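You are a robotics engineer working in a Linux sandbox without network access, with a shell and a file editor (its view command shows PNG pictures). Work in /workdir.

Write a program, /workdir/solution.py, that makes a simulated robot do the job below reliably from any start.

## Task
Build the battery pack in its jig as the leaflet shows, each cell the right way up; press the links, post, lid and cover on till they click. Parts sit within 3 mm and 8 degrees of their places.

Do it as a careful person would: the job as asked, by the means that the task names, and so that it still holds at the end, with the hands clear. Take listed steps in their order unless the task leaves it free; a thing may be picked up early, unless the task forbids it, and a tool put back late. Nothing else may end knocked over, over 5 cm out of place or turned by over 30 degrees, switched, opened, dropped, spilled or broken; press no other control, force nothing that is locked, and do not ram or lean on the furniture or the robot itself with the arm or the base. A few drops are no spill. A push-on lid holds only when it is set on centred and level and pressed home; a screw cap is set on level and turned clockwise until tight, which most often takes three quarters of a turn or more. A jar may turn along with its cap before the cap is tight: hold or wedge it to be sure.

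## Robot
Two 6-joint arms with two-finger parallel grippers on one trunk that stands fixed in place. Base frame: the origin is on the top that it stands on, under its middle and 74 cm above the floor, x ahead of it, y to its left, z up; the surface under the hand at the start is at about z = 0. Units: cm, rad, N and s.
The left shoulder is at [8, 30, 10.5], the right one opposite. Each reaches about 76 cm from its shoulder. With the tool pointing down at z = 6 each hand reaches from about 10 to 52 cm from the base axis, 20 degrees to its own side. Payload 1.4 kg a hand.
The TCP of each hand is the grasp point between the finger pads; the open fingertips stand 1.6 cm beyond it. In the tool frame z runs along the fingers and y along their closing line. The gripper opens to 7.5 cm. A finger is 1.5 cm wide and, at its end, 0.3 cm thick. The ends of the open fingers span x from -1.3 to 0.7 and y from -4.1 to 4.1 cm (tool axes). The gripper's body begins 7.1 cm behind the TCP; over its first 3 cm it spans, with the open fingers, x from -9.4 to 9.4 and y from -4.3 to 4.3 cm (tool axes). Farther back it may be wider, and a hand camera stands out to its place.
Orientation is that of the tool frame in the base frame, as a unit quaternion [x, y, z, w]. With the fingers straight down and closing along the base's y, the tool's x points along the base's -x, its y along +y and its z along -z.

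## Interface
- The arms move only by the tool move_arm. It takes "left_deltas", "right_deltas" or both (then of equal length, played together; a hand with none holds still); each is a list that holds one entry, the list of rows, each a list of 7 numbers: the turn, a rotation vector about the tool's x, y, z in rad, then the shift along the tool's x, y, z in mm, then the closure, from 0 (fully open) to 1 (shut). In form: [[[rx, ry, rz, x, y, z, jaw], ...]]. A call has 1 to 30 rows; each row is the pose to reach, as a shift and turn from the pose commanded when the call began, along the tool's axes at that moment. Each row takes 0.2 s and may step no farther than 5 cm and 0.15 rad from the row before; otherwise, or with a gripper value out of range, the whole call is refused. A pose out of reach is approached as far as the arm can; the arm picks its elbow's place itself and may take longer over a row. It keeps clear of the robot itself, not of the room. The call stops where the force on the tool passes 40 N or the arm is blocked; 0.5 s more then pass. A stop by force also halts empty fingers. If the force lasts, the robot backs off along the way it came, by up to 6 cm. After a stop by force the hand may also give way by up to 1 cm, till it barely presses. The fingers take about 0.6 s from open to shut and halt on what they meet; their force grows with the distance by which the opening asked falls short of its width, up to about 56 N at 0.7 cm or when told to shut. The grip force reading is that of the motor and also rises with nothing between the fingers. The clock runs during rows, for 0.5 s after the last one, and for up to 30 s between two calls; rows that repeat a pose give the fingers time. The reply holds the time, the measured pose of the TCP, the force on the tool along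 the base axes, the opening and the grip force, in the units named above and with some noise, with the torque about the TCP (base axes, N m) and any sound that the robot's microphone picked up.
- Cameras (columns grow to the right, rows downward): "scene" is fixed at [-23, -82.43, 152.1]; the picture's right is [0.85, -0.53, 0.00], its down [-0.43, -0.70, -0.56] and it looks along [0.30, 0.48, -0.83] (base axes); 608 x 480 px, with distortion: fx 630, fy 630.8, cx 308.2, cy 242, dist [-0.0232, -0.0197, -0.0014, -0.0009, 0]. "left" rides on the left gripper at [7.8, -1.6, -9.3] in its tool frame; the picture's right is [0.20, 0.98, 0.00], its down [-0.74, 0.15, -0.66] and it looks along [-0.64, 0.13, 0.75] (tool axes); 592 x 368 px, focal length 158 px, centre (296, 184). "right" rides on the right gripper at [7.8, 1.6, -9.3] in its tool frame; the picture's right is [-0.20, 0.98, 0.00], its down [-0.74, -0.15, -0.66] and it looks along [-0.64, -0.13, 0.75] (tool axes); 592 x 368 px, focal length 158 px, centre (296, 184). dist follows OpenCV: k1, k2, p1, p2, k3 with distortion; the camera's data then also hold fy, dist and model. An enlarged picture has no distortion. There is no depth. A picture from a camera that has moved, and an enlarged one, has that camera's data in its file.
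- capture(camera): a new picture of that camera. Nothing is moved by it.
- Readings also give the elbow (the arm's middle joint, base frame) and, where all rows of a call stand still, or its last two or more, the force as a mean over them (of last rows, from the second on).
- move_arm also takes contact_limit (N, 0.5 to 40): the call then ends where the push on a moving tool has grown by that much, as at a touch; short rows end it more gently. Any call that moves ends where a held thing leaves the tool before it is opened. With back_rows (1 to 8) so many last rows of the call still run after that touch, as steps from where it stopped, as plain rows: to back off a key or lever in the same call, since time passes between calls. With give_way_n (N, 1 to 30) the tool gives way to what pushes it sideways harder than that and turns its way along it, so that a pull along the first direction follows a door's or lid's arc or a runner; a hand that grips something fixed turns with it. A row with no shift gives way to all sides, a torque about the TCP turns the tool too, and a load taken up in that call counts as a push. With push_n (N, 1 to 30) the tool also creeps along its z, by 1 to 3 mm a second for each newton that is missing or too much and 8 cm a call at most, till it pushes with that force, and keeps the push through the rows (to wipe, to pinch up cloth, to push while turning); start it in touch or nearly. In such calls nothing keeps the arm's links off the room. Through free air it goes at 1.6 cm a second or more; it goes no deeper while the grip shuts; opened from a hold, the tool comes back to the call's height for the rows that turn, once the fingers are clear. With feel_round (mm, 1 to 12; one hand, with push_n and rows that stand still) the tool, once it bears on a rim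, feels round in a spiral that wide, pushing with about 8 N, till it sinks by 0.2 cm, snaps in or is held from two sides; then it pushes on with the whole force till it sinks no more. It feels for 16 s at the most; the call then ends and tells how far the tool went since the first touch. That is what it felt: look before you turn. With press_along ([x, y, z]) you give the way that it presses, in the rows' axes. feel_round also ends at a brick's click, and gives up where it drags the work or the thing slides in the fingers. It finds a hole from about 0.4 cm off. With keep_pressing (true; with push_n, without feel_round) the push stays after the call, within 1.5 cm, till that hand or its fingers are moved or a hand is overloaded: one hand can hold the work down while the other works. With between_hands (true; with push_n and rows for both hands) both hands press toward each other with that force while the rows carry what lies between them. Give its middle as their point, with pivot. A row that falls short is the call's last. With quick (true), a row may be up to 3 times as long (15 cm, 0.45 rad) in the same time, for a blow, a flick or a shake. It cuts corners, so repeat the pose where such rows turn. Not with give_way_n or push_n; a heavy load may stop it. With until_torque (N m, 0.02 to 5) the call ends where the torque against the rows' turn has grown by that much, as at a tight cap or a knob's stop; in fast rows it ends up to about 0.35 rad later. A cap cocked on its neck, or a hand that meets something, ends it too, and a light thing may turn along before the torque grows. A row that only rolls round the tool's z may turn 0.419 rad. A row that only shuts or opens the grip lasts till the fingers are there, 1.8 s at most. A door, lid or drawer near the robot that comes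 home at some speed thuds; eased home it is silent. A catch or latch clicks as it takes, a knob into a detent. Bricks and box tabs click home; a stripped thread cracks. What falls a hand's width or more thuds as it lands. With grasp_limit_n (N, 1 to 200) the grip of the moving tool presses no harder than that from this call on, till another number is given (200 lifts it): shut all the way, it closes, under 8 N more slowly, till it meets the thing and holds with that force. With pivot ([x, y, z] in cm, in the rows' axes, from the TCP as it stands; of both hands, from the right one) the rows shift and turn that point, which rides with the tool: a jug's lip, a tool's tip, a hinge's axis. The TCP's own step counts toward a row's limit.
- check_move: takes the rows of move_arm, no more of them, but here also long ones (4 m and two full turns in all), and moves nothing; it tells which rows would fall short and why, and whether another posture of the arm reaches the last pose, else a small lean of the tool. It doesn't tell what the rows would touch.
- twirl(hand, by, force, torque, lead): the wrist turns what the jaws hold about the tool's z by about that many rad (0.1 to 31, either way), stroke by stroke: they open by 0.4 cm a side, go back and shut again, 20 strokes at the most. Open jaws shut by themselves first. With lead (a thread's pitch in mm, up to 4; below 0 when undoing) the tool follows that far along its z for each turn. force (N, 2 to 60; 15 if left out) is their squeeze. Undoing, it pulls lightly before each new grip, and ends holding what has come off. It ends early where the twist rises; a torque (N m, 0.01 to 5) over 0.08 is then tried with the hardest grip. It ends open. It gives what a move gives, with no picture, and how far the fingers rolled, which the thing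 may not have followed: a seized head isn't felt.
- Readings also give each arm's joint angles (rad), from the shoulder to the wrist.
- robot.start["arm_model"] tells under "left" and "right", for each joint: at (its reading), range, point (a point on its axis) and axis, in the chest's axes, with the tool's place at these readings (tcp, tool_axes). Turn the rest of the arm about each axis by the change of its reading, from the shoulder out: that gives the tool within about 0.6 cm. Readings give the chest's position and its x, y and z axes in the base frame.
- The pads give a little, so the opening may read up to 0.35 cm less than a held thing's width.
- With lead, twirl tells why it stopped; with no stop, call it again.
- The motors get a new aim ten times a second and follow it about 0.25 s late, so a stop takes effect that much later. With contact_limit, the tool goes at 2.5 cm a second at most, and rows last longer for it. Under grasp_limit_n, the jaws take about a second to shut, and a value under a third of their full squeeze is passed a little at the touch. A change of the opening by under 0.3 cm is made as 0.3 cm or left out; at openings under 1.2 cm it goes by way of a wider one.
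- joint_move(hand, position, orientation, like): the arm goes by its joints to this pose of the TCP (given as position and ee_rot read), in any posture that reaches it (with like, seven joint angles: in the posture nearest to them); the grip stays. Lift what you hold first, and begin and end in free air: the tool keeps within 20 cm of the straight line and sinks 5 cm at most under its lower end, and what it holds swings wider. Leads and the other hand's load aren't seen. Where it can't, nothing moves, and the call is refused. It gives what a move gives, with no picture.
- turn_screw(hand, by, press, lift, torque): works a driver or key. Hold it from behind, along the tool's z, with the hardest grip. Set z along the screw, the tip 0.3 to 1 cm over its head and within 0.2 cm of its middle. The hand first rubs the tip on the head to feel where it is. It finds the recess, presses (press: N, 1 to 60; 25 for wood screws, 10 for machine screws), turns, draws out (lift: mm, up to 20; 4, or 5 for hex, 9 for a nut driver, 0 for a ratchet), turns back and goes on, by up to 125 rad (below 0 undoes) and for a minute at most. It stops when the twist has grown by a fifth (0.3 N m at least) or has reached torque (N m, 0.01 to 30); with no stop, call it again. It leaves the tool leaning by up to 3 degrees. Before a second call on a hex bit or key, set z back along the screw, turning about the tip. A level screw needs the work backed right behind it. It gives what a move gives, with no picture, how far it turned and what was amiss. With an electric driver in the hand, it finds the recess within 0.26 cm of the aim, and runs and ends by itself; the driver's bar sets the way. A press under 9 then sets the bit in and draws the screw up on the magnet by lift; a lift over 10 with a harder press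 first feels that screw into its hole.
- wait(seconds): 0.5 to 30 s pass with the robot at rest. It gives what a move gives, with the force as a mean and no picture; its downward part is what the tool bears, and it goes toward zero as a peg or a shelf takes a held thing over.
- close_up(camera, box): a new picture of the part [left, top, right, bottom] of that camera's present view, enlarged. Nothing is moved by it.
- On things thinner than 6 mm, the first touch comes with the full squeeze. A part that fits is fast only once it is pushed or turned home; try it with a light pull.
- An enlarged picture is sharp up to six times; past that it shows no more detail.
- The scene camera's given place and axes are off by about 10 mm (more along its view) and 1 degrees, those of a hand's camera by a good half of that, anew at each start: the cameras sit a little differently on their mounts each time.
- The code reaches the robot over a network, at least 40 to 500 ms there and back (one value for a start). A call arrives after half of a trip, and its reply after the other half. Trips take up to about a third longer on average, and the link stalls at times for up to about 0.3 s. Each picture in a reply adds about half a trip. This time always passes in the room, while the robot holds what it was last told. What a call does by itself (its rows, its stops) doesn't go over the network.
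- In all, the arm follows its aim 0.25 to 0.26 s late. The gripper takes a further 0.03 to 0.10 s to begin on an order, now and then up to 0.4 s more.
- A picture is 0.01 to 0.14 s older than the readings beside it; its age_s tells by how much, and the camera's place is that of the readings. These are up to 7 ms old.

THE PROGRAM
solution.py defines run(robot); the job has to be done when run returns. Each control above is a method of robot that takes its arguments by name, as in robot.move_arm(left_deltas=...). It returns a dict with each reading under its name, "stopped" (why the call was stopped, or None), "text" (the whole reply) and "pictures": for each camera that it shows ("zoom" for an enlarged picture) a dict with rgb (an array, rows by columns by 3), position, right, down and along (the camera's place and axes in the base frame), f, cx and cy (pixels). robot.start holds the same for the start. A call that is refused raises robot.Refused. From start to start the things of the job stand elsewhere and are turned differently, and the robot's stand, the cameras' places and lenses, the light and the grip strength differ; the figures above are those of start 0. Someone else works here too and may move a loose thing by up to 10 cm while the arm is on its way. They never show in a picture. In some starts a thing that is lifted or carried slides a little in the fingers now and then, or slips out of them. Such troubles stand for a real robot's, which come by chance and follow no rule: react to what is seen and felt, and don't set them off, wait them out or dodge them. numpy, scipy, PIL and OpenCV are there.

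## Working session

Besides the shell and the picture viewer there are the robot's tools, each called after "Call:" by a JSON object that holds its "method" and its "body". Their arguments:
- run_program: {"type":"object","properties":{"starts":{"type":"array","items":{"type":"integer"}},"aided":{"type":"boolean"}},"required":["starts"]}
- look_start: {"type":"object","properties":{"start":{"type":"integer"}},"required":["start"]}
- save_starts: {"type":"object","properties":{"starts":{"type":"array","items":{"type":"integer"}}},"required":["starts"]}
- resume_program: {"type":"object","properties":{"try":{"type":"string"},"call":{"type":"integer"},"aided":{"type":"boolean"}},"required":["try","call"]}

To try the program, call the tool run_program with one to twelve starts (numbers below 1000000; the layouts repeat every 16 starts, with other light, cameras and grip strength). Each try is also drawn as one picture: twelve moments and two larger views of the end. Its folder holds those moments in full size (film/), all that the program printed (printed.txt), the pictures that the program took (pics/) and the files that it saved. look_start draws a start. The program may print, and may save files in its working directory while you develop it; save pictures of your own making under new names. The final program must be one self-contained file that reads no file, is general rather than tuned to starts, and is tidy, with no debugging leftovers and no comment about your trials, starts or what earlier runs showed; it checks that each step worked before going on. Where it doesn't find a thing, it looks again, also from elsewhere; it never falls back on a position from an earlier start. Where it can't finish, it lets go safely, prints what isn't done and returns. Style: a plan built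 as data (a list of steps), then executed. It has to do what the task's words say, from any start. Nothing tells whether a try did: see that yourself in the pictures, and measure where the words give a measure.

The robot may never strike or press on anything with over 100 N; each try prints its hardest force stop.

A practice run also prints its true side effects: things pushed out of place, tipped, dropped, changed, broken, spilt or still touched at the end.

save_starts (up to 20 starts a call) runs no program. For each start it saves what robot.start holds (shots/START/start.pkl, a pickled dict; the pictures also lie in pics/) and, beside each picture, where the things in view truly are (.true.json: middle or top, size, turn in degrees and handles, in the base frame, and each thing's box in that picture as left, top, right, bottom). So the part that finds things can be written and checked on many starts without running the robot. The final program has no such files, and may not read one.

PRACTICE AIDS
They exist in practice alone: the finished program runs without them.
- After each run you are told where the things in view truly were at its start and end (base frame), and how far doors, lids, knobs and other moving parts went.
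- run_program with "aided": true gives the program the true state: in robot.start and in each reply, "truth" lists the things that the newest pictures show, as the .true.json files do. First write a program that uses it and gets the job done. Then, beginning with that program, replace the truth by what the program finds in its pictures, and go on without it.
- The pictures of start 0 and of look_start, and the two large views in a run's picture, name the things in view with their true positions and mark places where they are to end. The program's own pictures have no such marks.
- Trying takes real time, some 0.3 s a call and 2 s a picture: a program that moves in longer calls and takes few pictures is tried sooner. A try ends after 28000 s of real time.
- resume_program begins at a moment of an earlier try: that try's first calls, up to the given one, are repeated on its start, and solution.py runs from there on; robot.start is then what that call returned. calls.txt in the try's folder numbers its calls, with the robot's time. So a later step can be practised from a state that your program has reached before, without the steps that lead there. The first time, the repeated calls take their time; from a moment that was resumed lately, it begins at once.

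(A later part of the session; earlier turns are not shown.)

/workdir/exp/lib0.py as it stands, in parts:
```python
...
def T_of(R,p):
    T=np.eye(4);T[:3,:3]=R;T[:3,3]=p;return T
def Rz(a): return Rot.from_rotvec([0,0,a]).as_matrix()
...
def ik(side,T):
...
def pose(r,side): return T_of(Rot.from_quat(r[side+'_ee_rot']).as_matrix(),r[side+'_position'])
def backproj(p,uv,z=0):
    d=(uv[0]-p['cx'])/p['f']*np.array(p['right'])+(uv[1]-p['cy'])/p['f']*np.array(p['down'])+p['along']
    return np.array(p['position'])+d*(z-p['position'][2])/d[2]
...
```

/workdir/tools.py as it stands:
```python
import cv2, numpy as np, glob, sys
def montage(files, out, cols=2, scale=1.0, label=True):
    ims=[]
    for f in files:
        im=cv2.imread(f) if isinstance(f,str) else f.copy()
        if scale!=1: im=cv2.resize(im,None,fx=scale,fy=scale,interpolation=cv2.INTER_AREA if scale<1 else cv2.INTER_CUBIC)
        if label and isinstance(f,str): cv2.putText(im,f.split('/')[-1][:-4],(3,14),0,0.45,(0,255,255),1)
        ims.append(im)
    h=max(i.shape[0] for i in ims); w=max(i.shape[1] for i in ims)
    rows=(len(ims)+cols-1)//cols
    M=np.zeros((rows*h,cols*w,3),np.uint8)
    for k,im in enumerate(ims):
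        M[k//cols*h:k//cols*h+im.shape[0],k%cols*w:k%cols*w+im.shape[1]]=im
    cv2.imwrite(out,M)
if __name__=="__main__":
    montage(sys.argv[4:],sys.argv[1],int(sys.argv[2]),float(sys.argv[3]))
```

View /workdir/tmp/a.png

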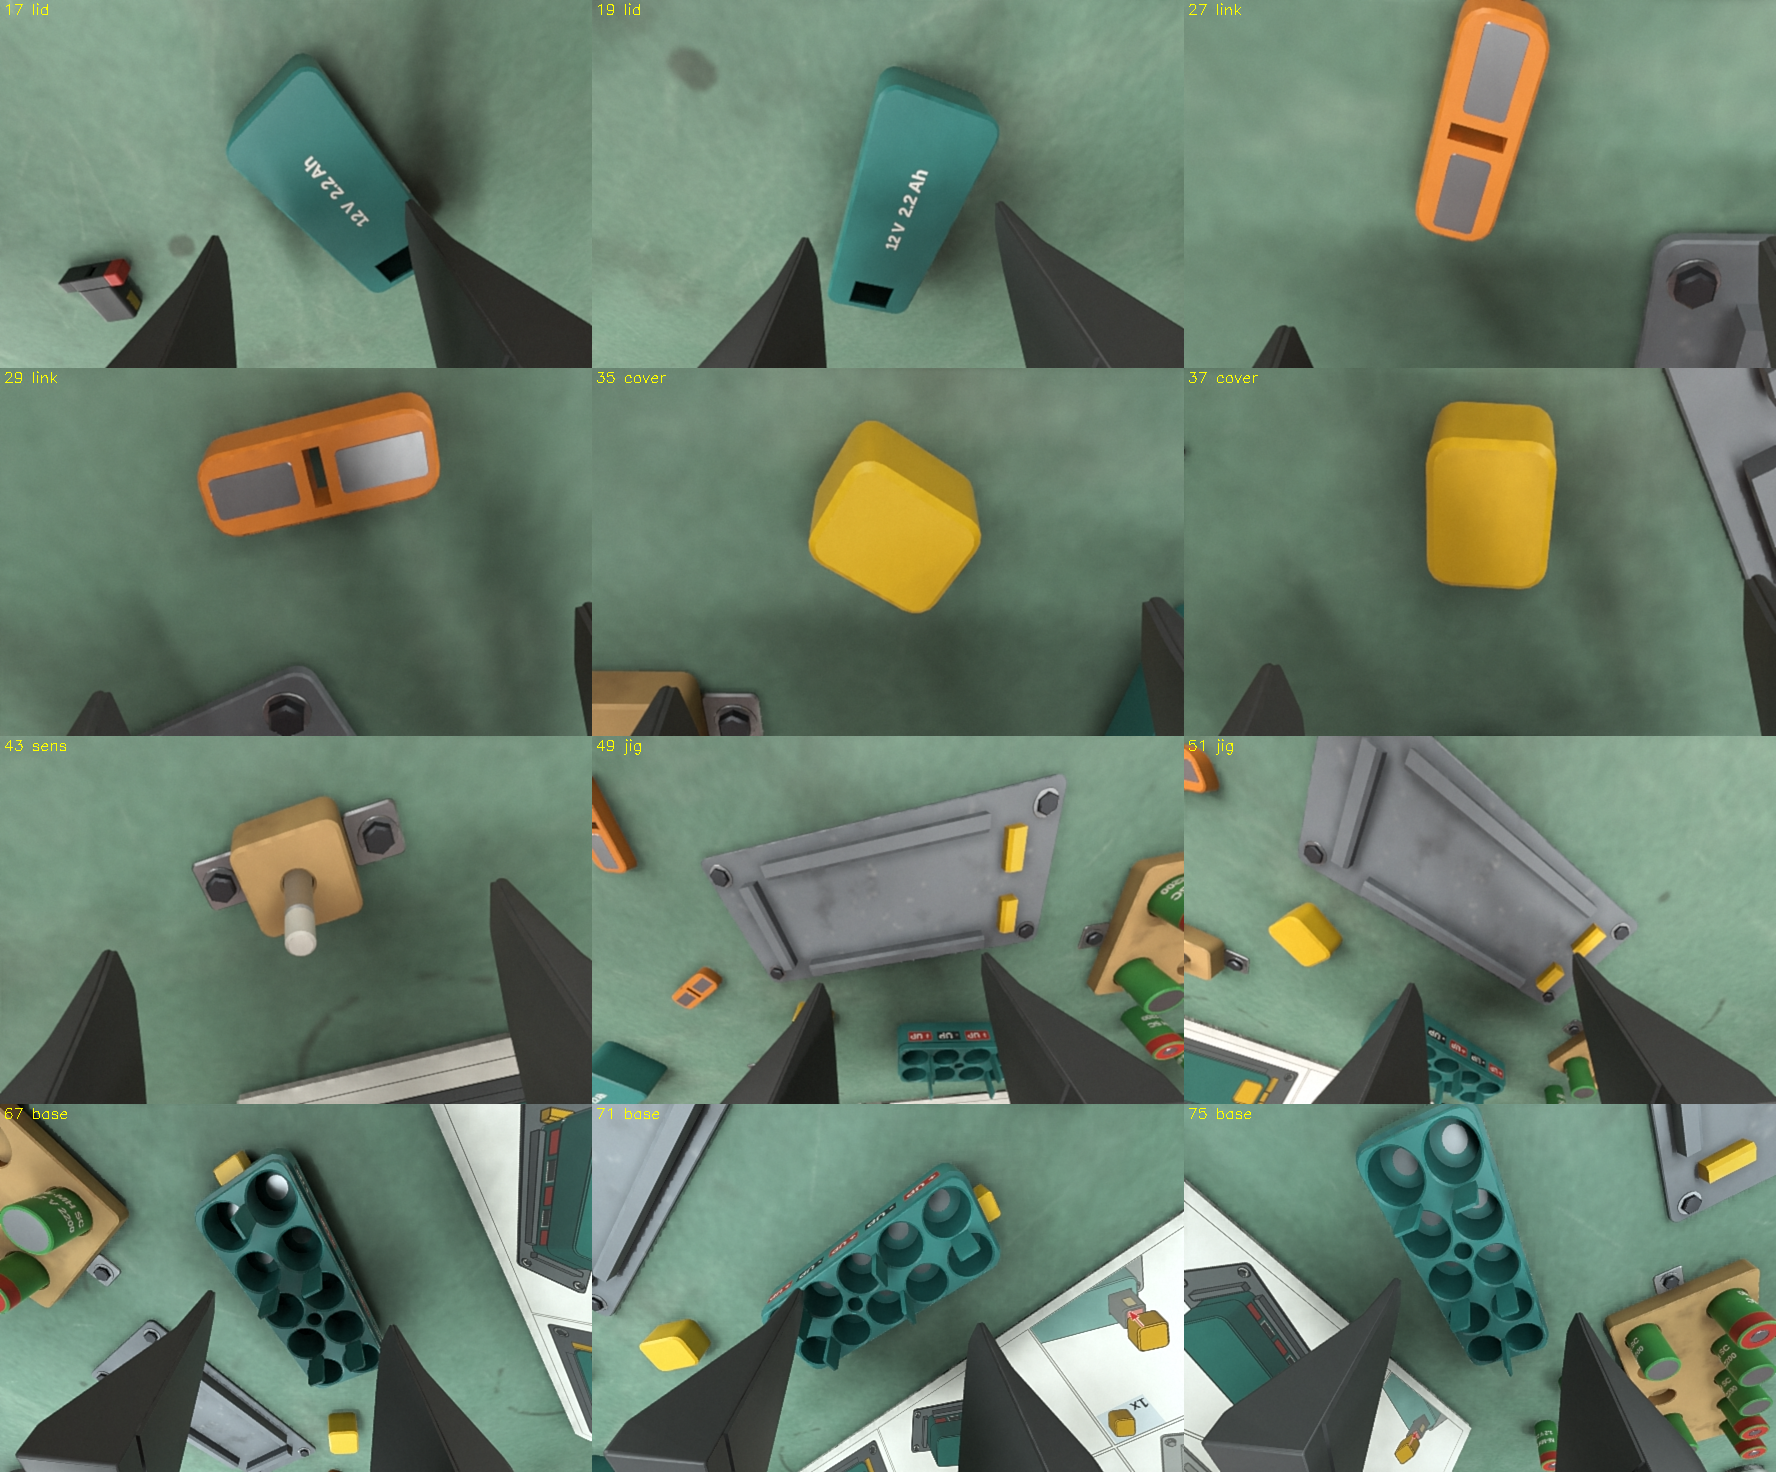

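```bash
cd /workdir; cat > solution.py <<'EOF'
import pickle, numpy as np
def run(robot):
    p=robot.start['pictures']['scene'];log=[]
    sens=[t for t in robot.start['truth'] if t['name']=='heat sensor'][0]['centre']
    pts={'base':([t for t in robot.start['truth'] if t['name']=='pack base'][0]['centre'],9),'jig':(np.array(sens)+[-17,12.4,-2],11),'rack':(np.array(sens)+[-16.1,37.9,0],13),'sens':(sens,6)}
    for t in robot.start['truth']:
        if t['name'] in('terminal post','pack lid','cell link'): pts[t['name']]=(t['centre'],8)
    for n,(P,rad) in pts.items():
        d=np.array(P)-p['position'];z=d@p['along'];u=p['cx']+p['f']*(d@p['right'])/z;v=p['cy']+p['f']*(d@p['down'])/z
        h=max(40,rad*p['f']/z*0.8);w=h*608/480
        try: r=robot.close_up(camera='scene',box=[int(max(0,u-w)),int(max(0,v-h)),int(min(608,u+w)),int(min(480,v+h))])
        except robot.Refused as e: print(e);continue
        log.append(dict(tag=n,cam='scene',pic=r['pictures']['zoom'],truth=robot.start['truth']))
    pickle.dump(log,open('log.pkl','wb'))
EOF
```

```text
(no output)
```

Call:
{"method": "run_program", "body": {"starts": [2,9,10,12,16], "aided": true}}

```text
start 2: the program ran to its end; ended at 1 s after 6 calls; force stops 0; side effects: none; picture: runs/007_start2/film.png
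truly, at the start (base frame, cm): pack base middle [40.1, -3.2, 2.7], turned -109.0 degrees; green cell middle [16.1, 23.6, 2.2], turned -152.0 degrees; green cell middle [26.4, 16.6, 2.5], turned -81.0 degrees; green cell middle [25.8, 20.7, 2.5], turned -81.0 degrees; green cell middle [27.1, 12.4, 2.5], turned -81.0 degrees; green cell middle [27.7, 8.3, 2.5], turned -81.0 degrees; green cell middle [30.5, 25.7, 2.5], turned -81.0 degrees; green cell middle [40.2, 21.9, 2.2], turned -95.0 degrees; green cell middle [31.1, 21.6, 2.5], turned -81.0 degrees; green cell middle [37.9, 16.3, 2.2], turned 62.0 degrees; green cell middle [33.1, 9.1, 2.5], turned -81.0 degrees; heat sensor middle [45.2, -20.9, 2.4], turned -81.0 degrees; cell link middle [39.5, -29.9, 0.5], turned -97.0 degrees; cell link middle [47.7, -40.1, 0.5], turned 142.0 degrees; cell link middle [29.1, -33.0, 0.5], turned 7.0 degrees; terminal post middle [21.8, -23.4, 1.0], turned -90.0 degrees
truly, at the end (base frame, cm): pack base middle [40.1, -3.2, 2.7], turned -109.0 degrees; green cell middle [16.1, 23.6, 2.2], turned -152.0 degrees; green cell middle [26.4, 16.6, 2.5], turned -81.0 degrees; green cell middle [25.8, 20.7, 2.5], turned -81.0 degrees; green cell middle [27.1, 12.4, 2.5], turned -81.0 degrees; green cell middle [27.7, 8.3, 2.5], turned -81.0 degrees; green cell middle [30.5, 25.7, 2.5], turned -81.0 degrees; green cell middle [40.2, 21.9, 2.2], turned -95.0 degrees; green cell middle [31.1, 21.6, 2.5], turned -81.0 degrees; green cell middle [37.9, 16.3, 2.2], turned 62.0 degrees; green cell middle [33.1, 9.1, 2.5], turned -81.0 degrees; heat sensor middle [45.2, -20.9, 2.4], turned -81.0 degrees; cell link middle [39.5, -29.9, 0.5], turned -97.0 degrees; cell link middle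 [47.7, -40.1, 0.5], turned 142.0 degrees; cell link middle [29.1, -33.0, 0.5], turned 7.0 degrees; terminal post middle [21.8, -23.4, 1.0], turned -90.0 degrees

start 9: the program ran to its end; ended at 1 s after 5 calls; force stops 0; side effects: none; picture: runs/007_start9/film.png
truly, at the start (base frame, cm): pack base middle [47.2, -12.4, 2.7], turned -82.0 degrees; green cell middle [38.8, 6.9, 2.2], turned -177.0 degrees; green cell middle [31.4, -8.4, 2.5], turned -81.0 degrees; green cell middle [21.1, -15.4, 2.2], turned 93.0 degrees; green cell middle [32.1, -12.6, 2.5], turned -81.0 degrees; green cell middle [43.2, -27.4, 2.2], turned -148.0 degrees; green cell middle [35.5, 0.7, 2.5], turned -81.0 degrees; green cell middle [36.8, -7.6, 2.5], turned -81.0 degrees; green cell middle [36.1, -3.4, 2.5], turned -81.0 degrees; green cell middle [37.4, -11.7, 2.5], turned -81.0 degrees; green cell middle [38.1, -15.9, 2.5], turned -81.0 degrees; heat sensor middle [50.2, -45.9, 2.4], turned -81.0 degrees; cell link middle [46.7, -34.3, 0.5], turned -29.0 degrees; cell link middle [24.8, -46.5, 0.5], turned 83.0 degrees; cell link middle [38.5, -70.9, 0.5], turned 15.0 degrees; cell link middle [43.3, -46.5, 0.5], turned -92.0 degrees
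truly, at the end (base frame, cm): pack base middle [47.2, -12.4, 2.7], turned -82.0 degrees; green cell middle [38.8, 6.9, 2.2], turned -177.0 degrees; green cell middle [31.4, -8.4, 2.5], turned -81.0 degrees; green cell middle [21.1, -15.4, 2.2], turned 93.0 degrees; green cell middle [32.1, -12.6, 2.5], turned -81.0 degrees; green cell middle [43.2, -27.4, 2.2], turned -148.0 degrees; green cell middle [35.5, 0.7, 2.5], turned -81.0 degrees; green cell middle [36.8, -7.6, 2.5], turned -81.0 degrees; green cell middle [36.1, -3.4, 2.5], turned -81.0 degrees; green cell middle [37.4, -11.7, 2.5], turned -81.0 degrees; green cell middle [38.1, -15.9, 2.5], turned -81.0 degrees; heat sensor middle [50.2, -45.9, 2.4], turned -81.0 degrees; cell link middle [46.7, -34.3, 0.5], turned -29.0 degrees; cell link middle [24.8, -46.5, 0.5], turned 83.0 degrees; cell link middle [38.5, -70.9, 0.5], turned 15.0 degrees; cell link middle [43.3, -46.5, 0.5], turned -92.0 degrees

start 10: the program ran to its end; ended at 3 s after 5 calls; force stops 0; side effects: none; picture: runs/007_start10/film.png
truly, at the start (base frame, cm): pack base middle [41.9, 9.4, 2.7], turned -91.0 degrees; green cell middle [25.1, 34.9, 2.5], turned -81.0 degrees; green cell middle [26.4, 26.6, 2.5], turned -81.0 degrees; green cell middle [25.8, 30.7, 2.5], turned -81.0 degrees; green cell middle [27.1, 22.4, 2.5], turned -81.0 degrees; green cell middle [27.7, 18.3, 2.5], turned -81.0 degrees; green cell middle [30.5, 35.7, 2.5], turned -81.0 degrees; green cell middle [42.6, 29.7, 2.2], turned 28.0 degrees; green cell middle [31.1, 31.6, 2.5], turned -81.0 degrees; green cell middle [38.7, 23.5, 2.2], turned -111.0 degrees; green cell middle [33.1, 19.1, 2.5], turned -81.0 degrees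; heat sensor middle [45.2, -10.9, 2.4], turned -81.0 degrees; cell link middle [34.1, -13.5, 0.5], turned 123.0 degrees; cell link middle [23.4, -13.0, 0.5], turned -7.0 degrees; cell link middle [12.5, -4.1, 0.5], turned 0.0 degrees; cell link middle [21.0, -28.1, 0.5], turned -179.0 degrees
truly, at the end (base frame, cm): pack base middle [41.9, 9.4, 2.7], turned -91.0 degrees; green cell middle [25.1, 34.9, 2.5], turned -81.0 degrees; green cell middle [26.4, 26.6, 2.5], turned -81.0 degrees; green cell middle [25.8, 30.7, 2.5], turned -81.0 degrees; green cell middle [27.1, 22.4, 2.5], turned -81.0 degrees; green cell middle [27.7, 18.3, 2.5], turned -81.0 degrees; green cell middle [30.5, 35.7, 2.5], turned -81.0 degrees; green cell middle [42.6, 29.7, 2.2], turned 28.0 degrees; green cell middle [31.1, 31.6, 2.5], turned -81.0 degrees; green cell middle [38.7, 23.5, 2.2], turned -111.0 degrees; green cell middle [33.1, 19.1, 2.5], turned -81.0 degrees; heat sensor middle [45.2, -10.9, 2.4], turned -81.0 degrees; cell link middle [34.1, -13.5, 0.5], turned 123.0 degrees; cell link middle [23.4, -13.0, 0.5], turned -7.0 degrees; cell link middle [12.5, -4.1, 0.5], turned 0.0 degrees; cell link middle [21.0, -28.1, 0.5], turned -179.0 degrees

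start 12: the program ran to its end; ended at 3 s after 5 calls; force stops 0; side effects: none; picture: runs/007_start12/film.png
truly, at the start (base frame, cm): pack base middle [47.8, -24.6, 2.7], turned 105.0 degrees; green cell middle [14.4, -8.0, 2.2], turned -161.0 degrees; green cell middle [31.4, -8.4, 2.5], turned -81.0 degrees; green cell middle [30.8, -4.3, 2.5], turned -81.0 degrees; green cell middle [32.1, -12.6, 2.5], turned -81.0 degrees; green cell middle [24.2, -22.5, 2.2], turned -17.0 degrees; green cell middle [35.5, 0.7, 2.5], turned -81.0 degrees; green cell middle [48.0, -5.7, 2.2], turned -124.0 degrees; green cell middle [36.1, -3.4, 2.5], turned -81.0 degrees; green cell middle [48.1, -13.0, 2.2], turned -16.0 degrees; green cell middle [38.1, -15.9, 2.5], turned -81.0 degrees; heat sensor middle [50.2, -45.9, 2.4], turned -81.0 degrees; cell link middle [19.6, -44.0, 0.5], turned -138.0 degrees; cell link middle [45.5, -49.6, 0.5], turned -11.0 degrees; cell link middle [59.2, -56.7, 0.5], turned 131.0 degrees; cell link middle [35.3, -49.2, 0.5], turned -11.0 degrees
truly, at the end (base frame, cm): pack base middle [47.8, -24.6, 2.7], turned 105.0 degrees; green cell middle [14.4, -8.0, 2.2], turned -161.0 degrees; green cell middle [31.4, -8.4, 2.5], turned -81.0 degrees; green cell middle [30.8, -4.3, 2.5], turned -81.0 degrees; green cell middle [32.1, -12.6, 2.5], turned -81.0 degrees; green cell middle [24.2, -22.5, 2.2], turned -17.0 degrees; green cell middle [35.5, 0.7, 2.5], turned -81.0 degrees; green cell middle [48.0, -5.7, 2.2], turned -124.0 degrees; green cell middle [36.1, -3.4, 2.5], turned -81.0 degrees; green cell middle [48.1, -13.0, 2.2], turned -16.0 degrees; green cell middle [38.1, -15.9, 2.5], turned -81.0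 degrees; heat sensor middle [50.2, -45.9, 2.4], turned -81.0 degrees; cell link middle [19.6, -44.0, 0.5], turned -138.0 degrees; cell link middle [45.5, -49.6, 0.5], turned -11.0 degrees; cell link middle [59.2, -56.7, 0.5], turned 131.0 degrees; cell link middle [35.3, -49.2, 0.5], turned -11.0 degrees

start 16: the program ran to its end; ended at 3 s after 5 calls; force stops 0; side effects: none; picture: runs/007_start16/film.png
truly, at the start (base frame, cm): pack base middle [14.8, 12.1, 2.7], turned 91.0 degrees; green cell middle [14.8, 28.5, 2.2], turned -84.0 degrees; green cell middle [26.4, 26.6, 2.5], turned -81.0 degrees; green cell middle [19.0, 31.4, 2.2], turned 161.0 degrees; green cell middle [27.1, 22.4, 2.5], turned -81.0 degrees; green cell middle [38.9, 6.1, 2.2], turned 60.0 degrees; green cell middle [30.5, 35.7, 2.5], turned -81.0 degrees; green cell middle [31.8, 27.4, 2.5], turned -81.0 degrees; green cell middle [31.1, 31.6, 2.5], turned -81.0 degrees; green cell middle [32.4, 23.3, 2.5], turned -81.0 degrees; green cell middle [33.1, 19.1, 2.5], turned -81.0 degrees; heat sensor middle [45.2, -10.9, 2.4], turned -81.0 degrees; cell link middle [24.5, -25.7, 0.5], turned 130.0 degrees; cell link middle [13.3, -9.1, 0.5], turned -148.0 degrees; cell link middle [15.1, -1.8, 0.5], turned 29.0 degrees; cell link middle [47.0, -29.9, 0.5], turned -103.0 degrees
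truly, at the end (base frame, cm): pack base middle [14.8, 12.1, 2.7], turned 91.0 degrees; green cell middle [14.8, 28.5, 2.2], turned -84.0 degrees; green cell middle [26.4, 26.6, 2.5], turned -81.0 degrees; green cell middle [19.0, 31.4, 2.2], turned 161.0 degrees; green cell middle [27.1, 22.4, 2.5], turned -81.0 degrees; green cell middle [38.9, 6.1, 2.2], turned 60.0 degrees; green cell middle [30.5, 35.7, 2.5], turned -81.0 degrees; green cell middle [31.8, 27.4, 2.5], turned -81.0 degrees; green cell middle [31.1, 31.6, 2.5], turned -81.0 degrees; green cell middle [32.4, 23.3, 2.5], turned -81.0 degrees; green cell middle [33.1, 19.1, 2.5], turned -81.0 degrees; heat sensor middle [45.2, -10.9, 2.4], turned -81.0 degrees; cell link middle [24.5, -25.7, 0.5], turned 130.0 degrees; cell link middle [13.3, -9.1, 0.5], turned -148.0 degrees; cell link middle [15.1, -1.8, 0.5], turned 29.0 degrees; cell link middle [47.0, -29.9, 0.5], turned -103.0 degrees
```

```bash
cd /workdir; python3 - <<'EOF'
import pickle,cv2,tools
ims=[]
for s,k in ((2,0),(9,0),(10,0),(12,0),(16,0),(10,1)):
    l=pickle.load(open(f'runs/007_start{s}/log.pkl','rb'))[k]
    ims.append(l['pic']['rgb'][:,:,::-1].copy())
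tools.montage(ims,'tmp/a.png',3,1)
EOF
```

```text
(no output)
```

View /workdir/tmp/a.png

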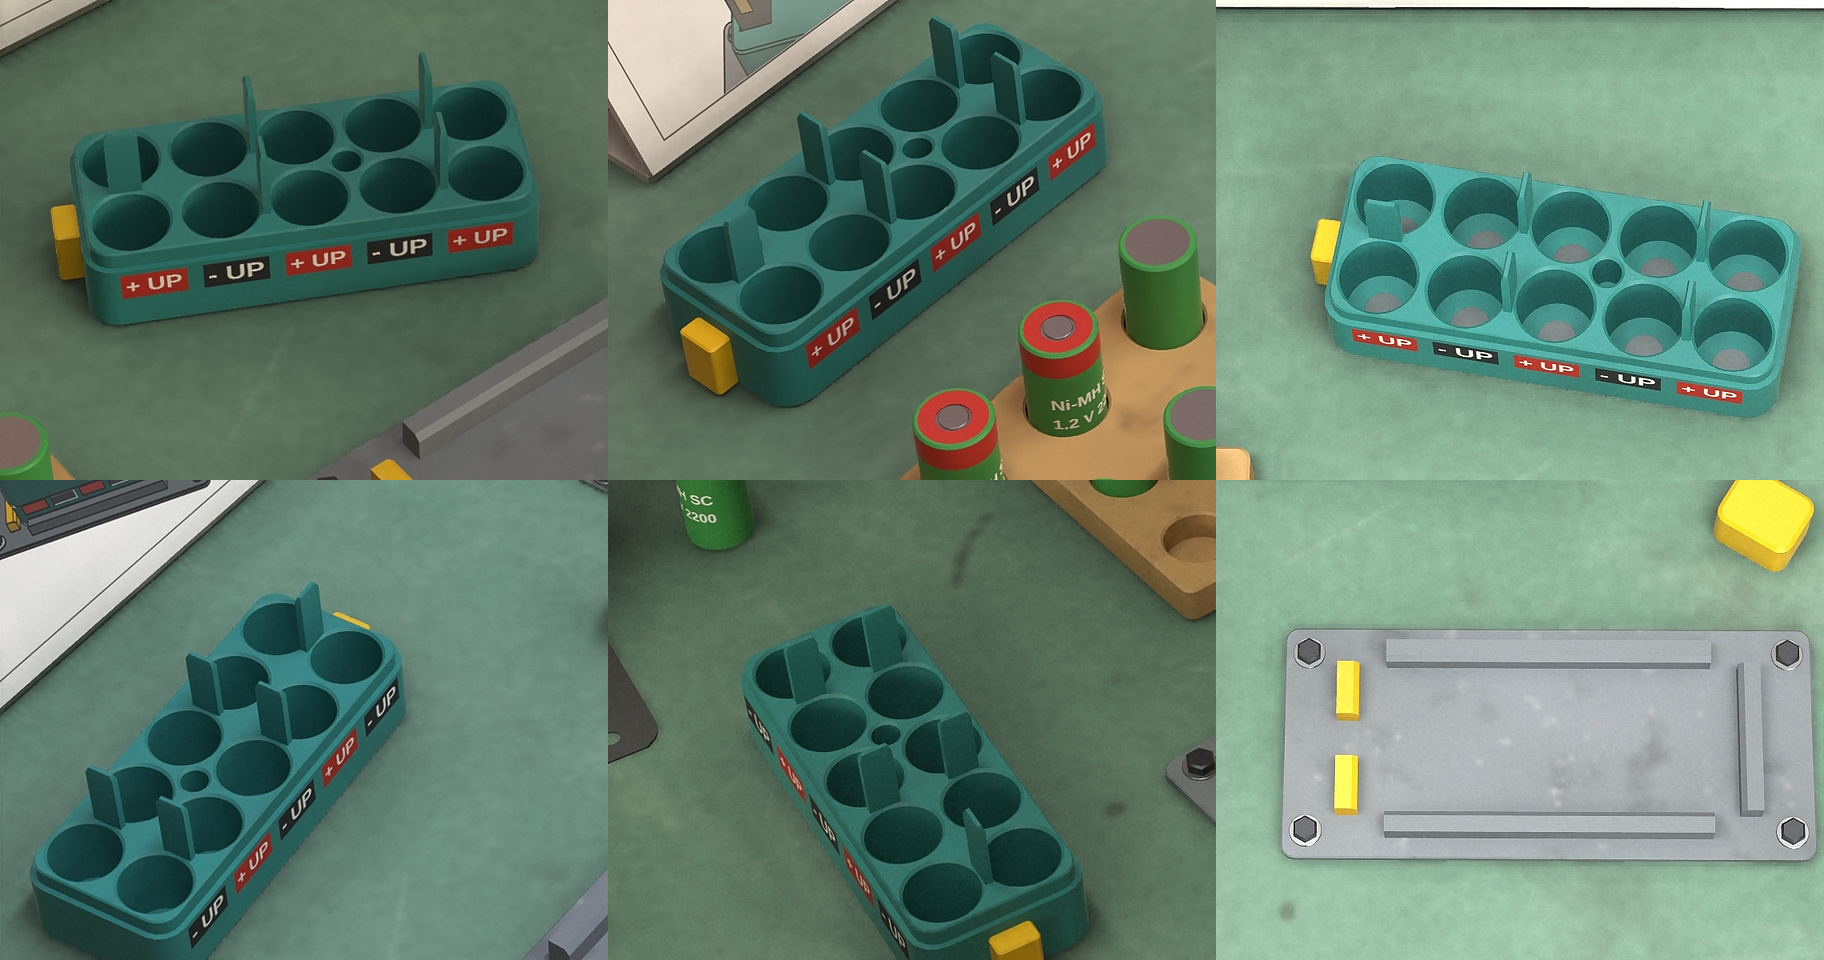

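```bash
cd /workdir; python3 - <<'EOF'
import sys;sys.path.insert(0,'exp')
from lib0 import *
np.set_printoptions(precision=2,suppress=True)
log=pickle.load(open('runs/007_start10/log.pkl','rb'));p=log[1]['pic']
def b(u,v,z): return backproj(p,(u-1216,v-480),z)
c=(b(1286,629,.4)+b(1810,632,.4)+b(1816,861,.4)+b(1282,858,.4))/4
R=Rz(np.radians(-81)).T
print(c)
for n,u,v,z in [('pl',1286,629,.4),('pl',1816,861,.4),('bolt',1309,650,.9),('bolt',1793,830,.9),('railfar',1387,639,1.4),('railfar',1710,641,1.4),('railfar in',1387,668,.4),('railnear',1385,812,1.2),('railnear',1715,839,.4),('end',1739,663,1.4),('end',1763,810,1.4),('y',1337,661,1.4),('y',1358,712,1.4),('y',1335,755,1.4),('y',1357,806,1.4),('cov',1755,478,2),('cov',1714,516,2),('cov',1775,547,2),('cov',1814,508,2)]: print(n,R@(b(u,v,z)-c))
p=log[0]['pic']
def b(u,v,z): return backproj(p,(u-1216,v),z)
c=(b(1570,228,3)+b(1554,305,3))/2;R=Rz(np.radians(-91)).T
print(c)
for n,u,v,z in [('h',1395,198,3),('h',1748,255,3),('h',1378,277,3),('h',1733,334,3),('s',1607,273,3),('rim',1515,303,3),('rim',1593,308,3),('tab',1312,254,1.8),('tab',1320,219,1.8),('lab',1353,327,2.1),('lab',1416,353,1.2),('end',1330,258,2.5),('end',1792,305,2.5)]: print(n,R@(b(u,v,z)-c))
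EOF
python3 - <<'EOF'
import pickle,cv2,sys
sys.path.insert(0,'/workdir');import tools
ims=[]
for s,k,box in ((2,1,(0,100,608,400)),(12,1,(100,30,500,450)),(2,5,(150,120,460,360))):
    l=pickle.load(open(f'/workdir/runs/007_start{s}/log.pkl','rb'))[k]
    ims.append(l['pic']['rgb'][:,:,::-1].copy())
tools.montage(ims,'/workdir/tmp/a.png',3,1)
EOF
```

```text
[27.53  0.39  0.4 ]
pl [-9.82  4.25  0.  ]
pl [ 9.75 -4.25  0.  ]
bolt [-8.91  3.29  0.5 ]
bolt [ 8.88 -3.23  0.5 ]
railfar [-6.01  3.61  1.  ]
railfar [5.9  3.75 1.  ]
railfar in [-6.02  2.8   0.  ]
railnear [-5.93 -2.9   0.8 ]
railnear [ 6.09 -3.49  0.  ]
end [6.96 2.92 1.  ]
end [ 7.75 -2.63  1.  ]
y [-7.83  2.73  1.  ]
y [-7.01  0.79  1.  ]
y [-7.8  -0.85  1.  ]
y [-6.94 -2.74  1.  ]
cov [7.59 9.97 1.6 ]
cov [6.05 8.44 1.6 ]
cov [8.29 7.25 1.6 ]
cov [9.77 8.82 1.6 ]
[41.18  8.07  3.  ]
h [-5.37  1.23  0.  ]
h [5.39 1.43 0.  ]
h [-5.32 -1.39  0.  ]
h [ 5.41 -1.16  0.  ]
s [1.36 0.05 0.  ]
rim [-1.14 -1.43  0.  ]
rim [ 1.17 -1.14  0.  ]
tab [-7.63 -0.55 -1.2 ]
tab [-7.64  0.63 -1.2 ]
lab [-5.85 -2.76 -0.9 ]
lab [-3.95 -2.87 -1.8 ]
end [-6.95 -0.86 -0.5 ]
end [ 6.95  0.3  -0.5 ]
```

View /workdir/tmp/a.png

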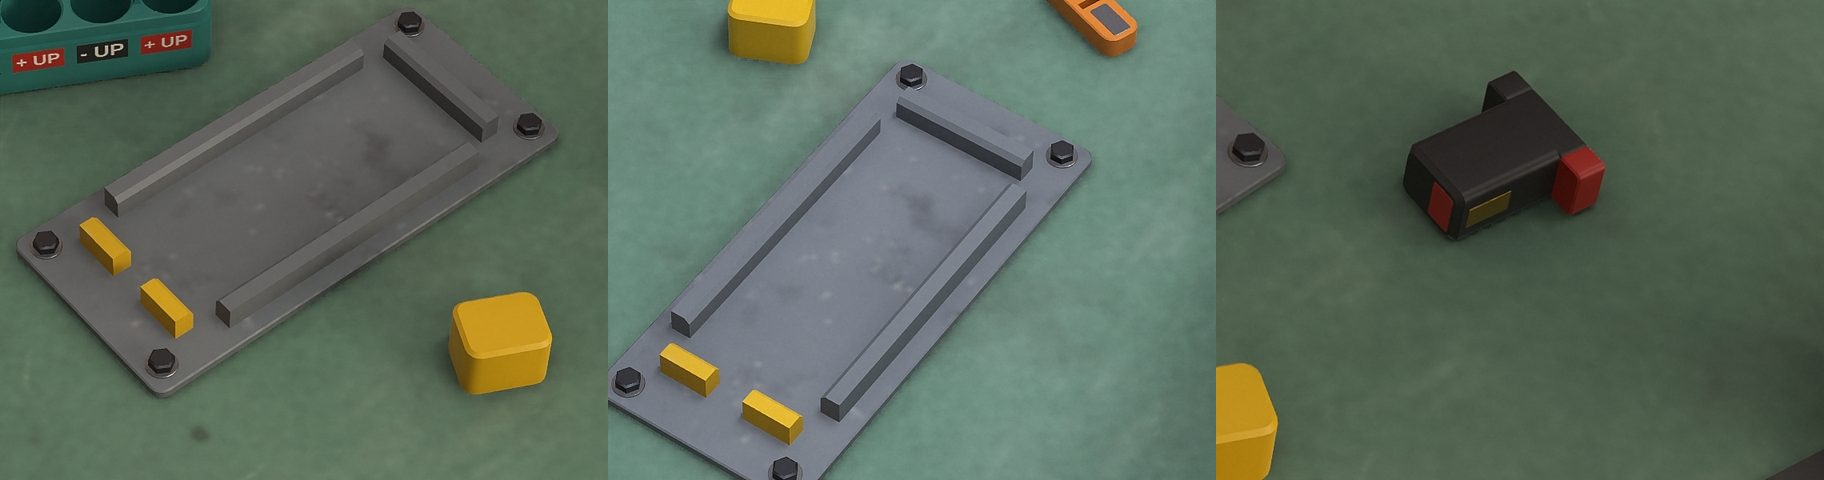

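```bash
cd /workdir; cat > exp/vis0.py <<'EOF'
import numpy as np, cv2, math
from lib0 import *
def ring(L,W,r,z,c=(0,0),n=4):
    a=(np.arange(4)[:,None]*(math.pi/2)+np.linspace(0,math.pi/2,n+1)[None]).ravel()
    sx=np.repeat([1,-1,-1,1],n+1);sy=np.repeat([1,1,-1,-1],n+1)
    return np.c_[c[0]+sx*(L/2-r)+r*np.cos(a),c[1]+sy*(W/2-r)+r*np.sin(a),np.full(len(a),z)]
def circle(r,z,c=(0,0),n=32,ph=0):
    a=np.arange(n)*2*math.pi/n+ph;r=r/math.cos(math.pi/n)**0.66 if n>8 else r
    return np.c_[c[0]+r*np.cos(a),c[1]+r*np.sin(a),np.full(n,z)]
def rect(x0,x1,y0,y1,z): return np.array([[x1,y1,z],[x0,y1,z],[x0,y0,z],[x1,y0,z]],float)
def unit(v): return v/np.maximum(np.linalg.norm(v,axis=-1,keepdims=True),1e-12)
class Shape:
    def __init__(s): s.rows=[];s.solids=[]
    def loft(s,rings,paint,inner=True,foot=True):
        V=np.array(rings);N=np.roll(V,-1,1)
        F=unit(np.cross(N[:-1]-V[:-1]+N[1:]-V[1:],V[1:]-V[:-1]))
        up=unit(np.cross(V[0]-V[0].mean(0),N[0]-V[0].mean(0)).sum(0));n=V.shape[1]
        cap=np.tile(up,(1,n,1));G=np.concatenate([-cap,F,cap])
        k=0 if foot else 1
        s.add(V[k:],N[k:],G[k:-1],G[k+1:],paint,inner);s.add(V[:-1],V[1:],np.roll(F,1,1),F,paint,inner)
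        Ns=np.r_[F.reshape(-1,3),[-up,up]];Ps=np.r_[V[:-1].reshape(-1,3),V[[0,-1],0]]
        s.solids.append((Ns,(Ns*Ps).sum(1)));return s
    def add(s,A,B,N1,N2,paint,inner,flat=False):
        A,B,N1,N2=[np.reshape(x,(-1,3)) for x in (A,B,N1,N2)]
        sharp=((N1*N2).sum(1)<0.87)&inner|flat
        s.rows.append((A,B,N1,N2,sharp,np.full(len(A),paint)))
    def curve(s,P,normal,paint):
        n=np.tile(np.array(normal,float),(len(P),1));s.add(P,np.roll(P,-1,0),n,n,paint,True,True);return s
    def done(s):
        s.A,s.B,s.N1,s.N2,s.sharp,s.paint=[np.concatenate(x) for x in zip(*s.rows)];return s
def hidden(solids,P,C):
    D=C-P;L=np.linalg.norm(D,axis=1);out=np.zeros(len(P),bool)
    for N,d in solids:
        a=(d-0.015)-P@N.T;b=D@N.T
        with np.errstate(all='ignore'): t=a/b
        t0=np.where(b<0,t,-1).max(1);t1=np.where(b>0,t,1).min(1)
        out|=(t0<t1)&(t1*L>0.03)
    return out
def camT(p): return T_of(np.c_[p['right'],p['down'],p['along']],p['position'])
def ortho(T): return T_of(Rot.from_matrix(T[:3,:3]).as_matrix(),T[:3,3])
def xf(T,P): return P@T[:3,:3].T+T[:3,3]
def proj(p,X): return p['f']*X[...,:2]/np.maximum(X[...,2:],0.5)+[p['cx']-0.5,p['cy']-0.5]
def samples(shape,M,p,step=5,occ=()):
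    """M: object->camera"""
    C=np.linalg.inv(M)[:3,3];v=C-shape.A
    f1=(v*shape.N1).sum(1)>0;f2=(v*shape.N2).sum(1)>0
    idx=np.nonzero((f1!=f2)|(f1&f2&shape.sharp))[0]
    a=proj(p,xf(M,shape.A[idx]));b=proj(p,xf(M,shape.B[idx]));l=np.minimum(np.linalg.norm(b-a,axis=1),1500)
    cum=np.r_[0,np.cumsum(l)];at=np.arange(step/2,cum[-1],step);k=np.searchsorted(cum,at)-1
    t=(at-cum[k])/l[k];e=idx[k]
    P=shape.A[e]+t[:,None]*(shape.B[e]-shape.A[e]);X=xf(M,P);uv=proj(p,X)
    tan=unit(b-a)[k];h,w=p['rgb'].shape[:2]
    ok=(uv>3).all(1)&(uv[:,0]<w-4)&(uv[:,1]<h-4)&(X[:,2]>1)&~hidden(shape.solids,P,C)
    for sh,Mo in occ:
        I=np.linalg.inv(Mo);ok&=~hidden(sh.solids,xf(I,X),I[:3,3])
    return e[ok],t[ok],uv[ok],np.c_[tan[:,1],-tan[:,0]][ok]
def prep(p):
    if 'im' not in p: p['im']=cv2.GaussianBlur(p['rgb'].astype(np.float32),(0,0),0.7)
    return p['im']
def search(p,uv,n,reach,sig=None):
    im=prep(p);s=np.arange(-reach-1,reach+1.01,0.5);tan=np.c_[-n[:,1],n[:,0]]
    prof=0
    for k in (-1.5,0,1.5):
        g=(uv[:,None]+k*tan[:,None]+s[None,:,None]*n[:,None]).astype(np.float32)
        prof=prof+cv2.remap(im,g[...,0],g[...,1],cv2.INTER_LINEAR,borderMode=cv2.BORDER_REPLICATE)/3
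    d=prof[:,2:]-prof[:,:-2];lum=d.mean(2,keepdims=True)
    G=np.sqrt(lum[...,0]**2+2*((d-lum)**2).sum(2));s=s[1:-1]
    peak=(G[:,1:-1]>=G[:,:-2])&(G[:,1:-1]>G[:,2:])
    sc=np.where(peak,np.minimum(G[:,1:-1],25)*np.exp(-0.5*(s[1:-1]/(sig or reach*0.7))**2),0)
    j=sc.argmax(1)+1;i=np.arange(len(uv))
    a,b,c=G[i,j-1],G[i,j],G[i,j+1]
    off=s[j]+0.25*(a-c)/np.minimum(a-2*b+c,-1e-6)
    st=np.where(sc.max(1)>0,b,0)
    return np.where(st>0,off,0),np.clip((st-2)/8,0,1)
def delta(x): return T_of(Rot.from_rotvec(x[:3]).as_matrix(),x[3:])
def coarse(p,uv,n,reach,rolls=(0,),scales=(1,)):
    im=cv2.GaussianBlur(cv2.resize(prep(p),None,fx=.5,fy=.5,interpolation=cv2.INTER_AREA),(0,0),0.6)
    lum=im.mean(2,keepdims=True);im=np.dstack([lum,1.5*(im-lum)])
    gx=cv2.Sobel(im,-1,1,0)/8;gy=cv2.Sobel(im,-1,0,1)/8
    r=int(reach/2);maps=[]
    for a in np.arange(8)*math.pi/8:
        g=np.sqrt(((gx*math.cos(a)+gy*math.sin(a))**2).sum(2));o=np.sqrt(((-gx*math.sin(a)+gy*math.cos(a))**2).sum(2))
        maps.append(np.pad(cv2.GaussianBlur(np.clip(g-o,0,6),(0,0),1),r+60))
    best=(-1,);c=uv.mean(0)
    for ro in rolls:
      for sc in scales:
        R=Rz(ro)[:2,:2];q=np.round(((uv-c)@R.T*sc+c+0.5)/2-0.5).astype(int)+60;m=n@R.T
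        b=np.round(np.arctan2(m[:,1],m[:,0])/(math.pi/8)).astype(int)%8
        S=sum(maps[k][y:y+2*r+1,x:x+2*r+1] for k,(x,y) in zip(b,q))
        j=np.unravel_index(S.argmax(),S.shape)
        if S[j]>best[0]: best=(S[j],(uv-c)@R.T*sc+c+2*(np.array(j[::-1])-r))
    return best[1]
def solve(p,shape,M,e,t,tgt,n,w,prior,M0,scale):
    P=shape.A[e]+t[:,None]*(shape.B[e]-shape.A[e])
    for it in range(4):
        X=xf(M,P);r=((proj(p,X)-tgt)*n).sum(1)
        g=p['f']/X[:,2:]*np.c_[n,-(n*X[:,:2]).sum(1)/X[:,2]]@M[:3,:3]
        J=np.c_[np.cross(P,g),g];W=w/(1+(r/scale)**2)**2/scale**2*0.3
        D=np.linalg.inv(M0)@M;d=np.r_[Rot.from_matrix(D[:3,:3]).as_rotvec(),D[:3,3]]
        H=J.T@(J*W[:,None])+np.diag(1/prior**2)
        M=M@delta(-np.linalg.solve(H,J.T@(W*r)+d/prior**2))
    return M,r
def track(p,shape,M,reach=50,prior=(.08,.08,.08,2,2,2),occ=(),reaches=(8,6,4,3,2.5,2,2)):
    prior=np.array(prior,float);M0=M
    if reach:
        e,t,uv,n=samples(shape,M,p,6,occ)
        tgt=coarse(p,uv,n,reach,np.radians([-6,-3,0,3,6]),(0.92,1,1.08))
        M,r=solve(p,shape,M,np.r_[e,e],np.r_[t,t],np.r_[tgt,tgt],np.r_[np.tile([1.,0],(len(e),1)),np.tile([0.,1],(len(e),1))],np.full(2*len(e),10.),prior,M0,60)
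    for rc in reaches:
        e,t,uv,n=samples(shape,M,p,4,occ);off,w=search(p,uv,n,rc)
        M,r=solve(p,shape,M,e,t,uv+n*off[:,None],n,w,prior,M0,max(1,rc/2.5))
    return M,float((w*(np.abs(r)<1)).mean())
def draw(p,items,k=2,occ=()):
    im=cv2.resize(p['rgb'][:,:,::-1],None,fx=k,fy=k,interpolation=cv2.INTER_CUBIC)
    for sh,M in items:
        e,t,uv,n=samples(sh,M,p,3,occ)
        for u,v in (uv+0.5)*k-0.5: im[int(round(v)),int(round(u))]=(255,0,255); im[int(round(v)),int(round(u))+1]=(255,255,255)
    return im
UP=(0,0,1)
PAR=dict(
 base=dict(L=13.9,W=5.6,r=0.8,h1=2.5,L2=13.5,W2=5.2,r2=0.65,h2=3.0,px=2.68,py=1.3,hr=1.16,sr=0.46,fw=1.0,ft=0.15,fh=5.4,fc=0.3,ftw=0.6,tx=7.7,tw=1.4,t0=0.2,t1=1.8,lw=1.9,l0=1.2,l1=2.1),
 jig=dict(L=19.6,W=8.5,r=0.5,h=0.4,bx=8.9,by=3.25,br=0.5,bz=0.9,rl=6.0,ri=2.9,rt=0.8,rh=1.4,cw=0.35,ch=0.3,ei=7.0,el=2.8,y0=0.8,y1=2.75),
 lid=dict(L=14.1,W=5.8,r=0.9,h=3.6,c=0.2,wx=-5.36,wl=2.3,ww=2.9),
 link=dict(L=4.4,W=1.6,r=0.5,h=0.95,c=0.1,sl=0.3,sw=1.15,p0=0.42,p1=1.95,pw=0.95),
 cover=dict(L=2.6,W=3.1,r=0.45,h=2.2,c=0.15),
 cell=dict(r=1.1,h=4.25,c=0.06,r1=0.98,r0=0.42,b0=3.35),
 post=dict(T=2.0,W=2.5,r=0.25,h=4.55,fw=4.4,fh=1.0,ft=2.0,fr=0.15,rx=1.3,c=0.15),
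 sens=dict(r=0.4,h=4.2,w0=3.0,c=0.06),
 block=dict(L=3.2,r=0.4,h=2.0,bx=2.5,br=0.5,bz=0.8,hr=0.5,tl=3.3,tw=1.7,th=0.2),
 rack=dict(L=21.6,W=9.0,r=0.5,h=1.3,px=4.2,py=2.7,hr=1.2))
def rail(x0,x1,i,o,h0,h,cw,ch,rot):
    R=Rz(rot)
    return [rect(x0,x1,a,o,z)@R.T for a,z in ((i,h0),(i,h-ch),(i+cw,h))]
def build(name,par=None):
    g=type('P',(),par or PAR[name]);s=Shape()
    if name=='base':
        s.loft([ring(g.L,g.W,g.r,0),ring(g.L,g.W,g.r,g.h1)],1)
        s.loft([ring(g.L2,g.W2,g.r2,g.h1),ring(g.L2,g.W2,g.r2,g.h2)],1,foot=False)
        for i in range(5):
            for j in (-1,1):
                s.curve(circle(g.hr,g.h2,((i-2)*g.px,j*g.py)),UP,1)
                x=(i-2)*g.px;s.curve(np.array([[x-g.lw/2,j*g.W/2,g.l0],[x+g.lw/2,j*g.W/2,g.l0],[x+g.lw/2,j*g.W/2,g.l1],[x-g.lw/2,j*g.W/2,g.l1]]),(0,j,0),2)
        s.curve(circle(g.sr,g.h2,(g.px/2,0)),UP,1)
        for x,y,a in [(-g.px/2,g.py,0),(-g.px/2,-g.py,0),(1.5*g.px,g.py,0),(1.5*g.px,-g.py,0),(-2*g.px,0,math.pi/2)]:
            s.loft([rect(-g.ft/2,g.ft/2,-w/2,w/2,z)@Rz(a).T+[x,y,0] for w,z in ((g.fw,g.h2),(g.fw,g.fh-g.fc),(g.ftw,g.fh))],1,inner=False,foot=False)
        s.loft([rect(-g.tx,-g.L/2+.1,-g.tw/2,g.tw/2,z) for z in (g.t0,g.t1)],3)
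    if name=='jig':
        s.loft([ring(g.L,g.W,g.r,0),ring(g.L,g.W,g.r,g.h)],4)
        for i in (-1,1):
            for j in (-1,1): s.loft([circle(g.br,z,(i*g.bx,j*g.by),6,math.pi/6) for z in (g.h+.1,g.bz)],5,inner=False)
            s.loft(rail(-g.rl,g.rl,g.ri,g.ri+g.rt,g.h,g.rh,g.cw,g.ch,0 if i>0 else math.pi),4)
            s.loft(rail(*sorted((i*g.y0,i*g.y1)),g.ei,g.ei+g.rt,g.h,g.rh,g.cw,g.ch,math.pi/2),3)
        s.loft(rail(-g.el,g.el,g.ei,g.ei+g.rt,g.h,g.rh,g.cw,g.ch,-math.pi/2),4)
    if name in('lid','link','cover'):
        s.loft([ring(g.L,g.W,g.r,0),ring(g.L,g.W,g.r,g.h-g.c),ring(g.L-2*g.c,g.W-2*g.c,g.r-g.c,g.h)],1,inner=False)
        if name=='lid': s.curve(rect(g.wx-g.wl/2,g.wx+g.wl/2,-g.ww/2,g.ww/2,g.h),UP,5)
        if name=='link':
            s.curve(rect(-g.sl/2,g.sl/2,-g.sw/2,g.sw/2,g.h),UP,5)
            for i in (-1,1): s.curve(rect(*sorted((i*g.p0,i*g.p1)),-g.pw/2,g.pw/2,g.h+.04),UP,4)
    if name=='cell':
        s.loft([circle(g.r,0),circle(g.r,g.h-g.c),circle(g.r-g.c,g.h)],1,inner=False)
        s.curve(circle(g.r1,g.h),UP,2);s.curve(circle(g.r0,g.h+.05),UP,2)
        P=circle(g.r+.005,g.b0);N=unit((P+np.roll(P,-1,0))*[1,1,0]);s.add(P,np.roll(P,-1,0),N,N,2,True,True)
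    if name=='post':
        s.loft([ring(g.T,g.W,g.r,g.fh),ring(g.T,g.W,g.r,g.h-g.c),ring(g.T-2*g.c,g.W-2*g.c,g.r-g.c,g.h)],5,inner=False,foot=False)
        s.loft([ring(g.ft,g.fw/2+g.rx,g.fr,z,(0,(g.fw/2-g.rx)/2)) for z in (0,g.fh)],5,inner=False)
        s.loft([ring(g.ft,g.fw/2-g.rx,g.fr,z,(0,-(g.fw/2+g.rx)/2)) for z in (0,g.fh)],2,inner=False)
    if name=='sens':
        s.loft([circle(g.r,1.8),circle(g.r,g.h-g.c),circle(g.r-g.c,g.h)],1,inner=False,foot=False)
        P=circle(g.r+.005,g.w0);N=unit((P+np.roll(P,-1,0))*[1,1,0]);s.add(P,np.roll(P,-1,0),N,N,2,True,True)
    if name=='block':
        s.loft([ring(g.L,g.L,g.r,z) for z in (0,g.h)],6);s.curve(circle(g.hr,g.h),UP,5)
        s.loft([rect(-g.tl,g.tl,-g.tw/2,g.tw/2,z) for z in (0,g.th)],4,inner=False)
        for i in (-1,1): s.loft([circle(g.br,z,(i*g.bx,0),6,math.pi/6) for z in (g.th+.1,g.bz)],5,inner=False)
    if name=='rack':
        s.loft([ring(g.L,g.W,g.r,z) for z in (0,g.h)],6)
        for i in range(5):
            for j in (-1,1): s.curve(circle(g.hr,g.h,((i-2)*g.px,j*g.py)),UP,6)
    return s.done()
def flat(x,y,yaw,z=0): return T_of(Rz(np.radians(yaw)),[x,y,z])
EOF
cat > exp/t1.py <<'EOF'
import sys;sys.path[:0]=['/workdir/exp','/workdir']
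from vis0 import *
import tools
np.set_printoptions(precision=2,suppress=True)
log=pickle.load(open('/workdir/runs/006_start10/log.pkl','rb'))
ims=[]
for name,T,ids in (('jig',flat(28.2,1.5,-81),(47,49,51,53,55,57,59,61,63,65)),('base',flat(41.9,9.05,-91),(67,69,71,73,75))):
    sh=build(name)
    for i in ids:
        p=log[i]['pic'];C=ortho(camT(p));M,q=track(p,sh,np.linalg.inv(C)@T,70)
        Ct=T@np.linalg.inv(M);E=Ct@np.linalg.inv(C);tool_=pose(log[i]['read'],log[i]['side'])
        print(i,log[i]['side'],'q %.2f'%q,'rot',np.degrees(Rot.from_matrix(E[:3,:3]).as_rotvec()),'tcp shift',xf(E,tool_[:3,3])-tool_[:3,3],'q',ik(log[i]['side'],tool_))
        ims.append(draw(p,[(sh,M)],1))
tools.montage([ims[k] for k in (1,2,6,10,11,12)],'/workdir/tmp/a.png',3)
EOF
time python3 exp/t1.py
```

```text
47 right q 0.43 rot [-1.11  3.56  1.46] tcp shift [ 0.75 -0.22  0.67] q [ 0.81  0.41  1.48  1.25  0.   -1.68]
49 right q 0.55 rot [-0.93 -2.97  1.38] tcp shift [ 0.9   0.44 -0.34] q [ 0.86  0.62  1.16  1.36  0.   -0.72]
51 right q 0.43 rot [ 5.37 -3.97  1.88] tcp shift [ 0.91 -0.05 -0.05] q [ 0.95  0.68  1.06  1.4   0.   -0.01]
53 right q 0.36 rot [ 0.6  -3.54  1.36] tcp shift [ 0.19  1.67 -0.01] q [1.04 0.64 1.16 1.36 0.   0.68]
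55 right q 0.41 rot [ 2.17 -2.9   1.27] tcp shift [-0.38  1.38  0.38] q [1.1  0.48 1.39 1.28 0.   1.41]
57 left q 0.41 rot [-1.56 -3.33 -1.07] tcp shift [0.22 1.16 0.8 ] q [-1.05  0.34  1.58  1.22 -0.   -1.56]
59 left q 0.38 rot [-0.6  -1.61 -0.97] tcp shift [0.76 0.91 0.37] q [-0.98  0.54  1.27  1.32 -0.   -0.44]
61 left q 0.53 rot [ 2.24 -0.91 -1.81] tcp shift [0.8  0.65 0.01] q [-0.87  0.57  1.25  1.32 -0.    0.24]
63 left q 0.58 rot [ 4.58  0.51 -1.71] tcp shift [ 0.83  0.44 -0.06] q [-0.79  0.48  1.4   1.28 -0.    0.94]
65 left q 0.53 rot [ 3.65 -2.6  -2.27] tcp shift [ 0.04  0.73 -0.01] q [-0.76  0.31  1.62  1.21 -0.    1.7 ]
67 left q 0.71 rot [ 3.56  1.35 -2.37] tcp shift [ 0.17 -0.14  0.38] q [-0.6   0.55  1.25  1.34 -0.   -1.66]
69 left q 0.76 rot [ 3.49  0.84 -2.22] tcp shift [ 0.31 -0.11  0.45] q [-0.59  0.66  1.09  1.4  -0.   -0.98]
71 left q 0.80 rot [ 2.88  1.86 -2.23] tcp shift [0.57 0.08 0.5 ] q [-0.54  0.72  0.97  1.44 -0.   -0.25]
73 left q 0.79 rot [ 2.56  2.2  -2.4 ] tcp shift [0.47 0.34 0.35] q [-0.48  0.73  1.    1.44 -0.    0.48]
75 left q 0.83 rot [ 2.34  1.8  -2.31] tcp shift [0.11 0.51 0.25] q [-0.44  0.58  1.23  1.34 -0.    1.48]
real	0m7.139s
user	0m5.477s
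sys	0m1.725s
```

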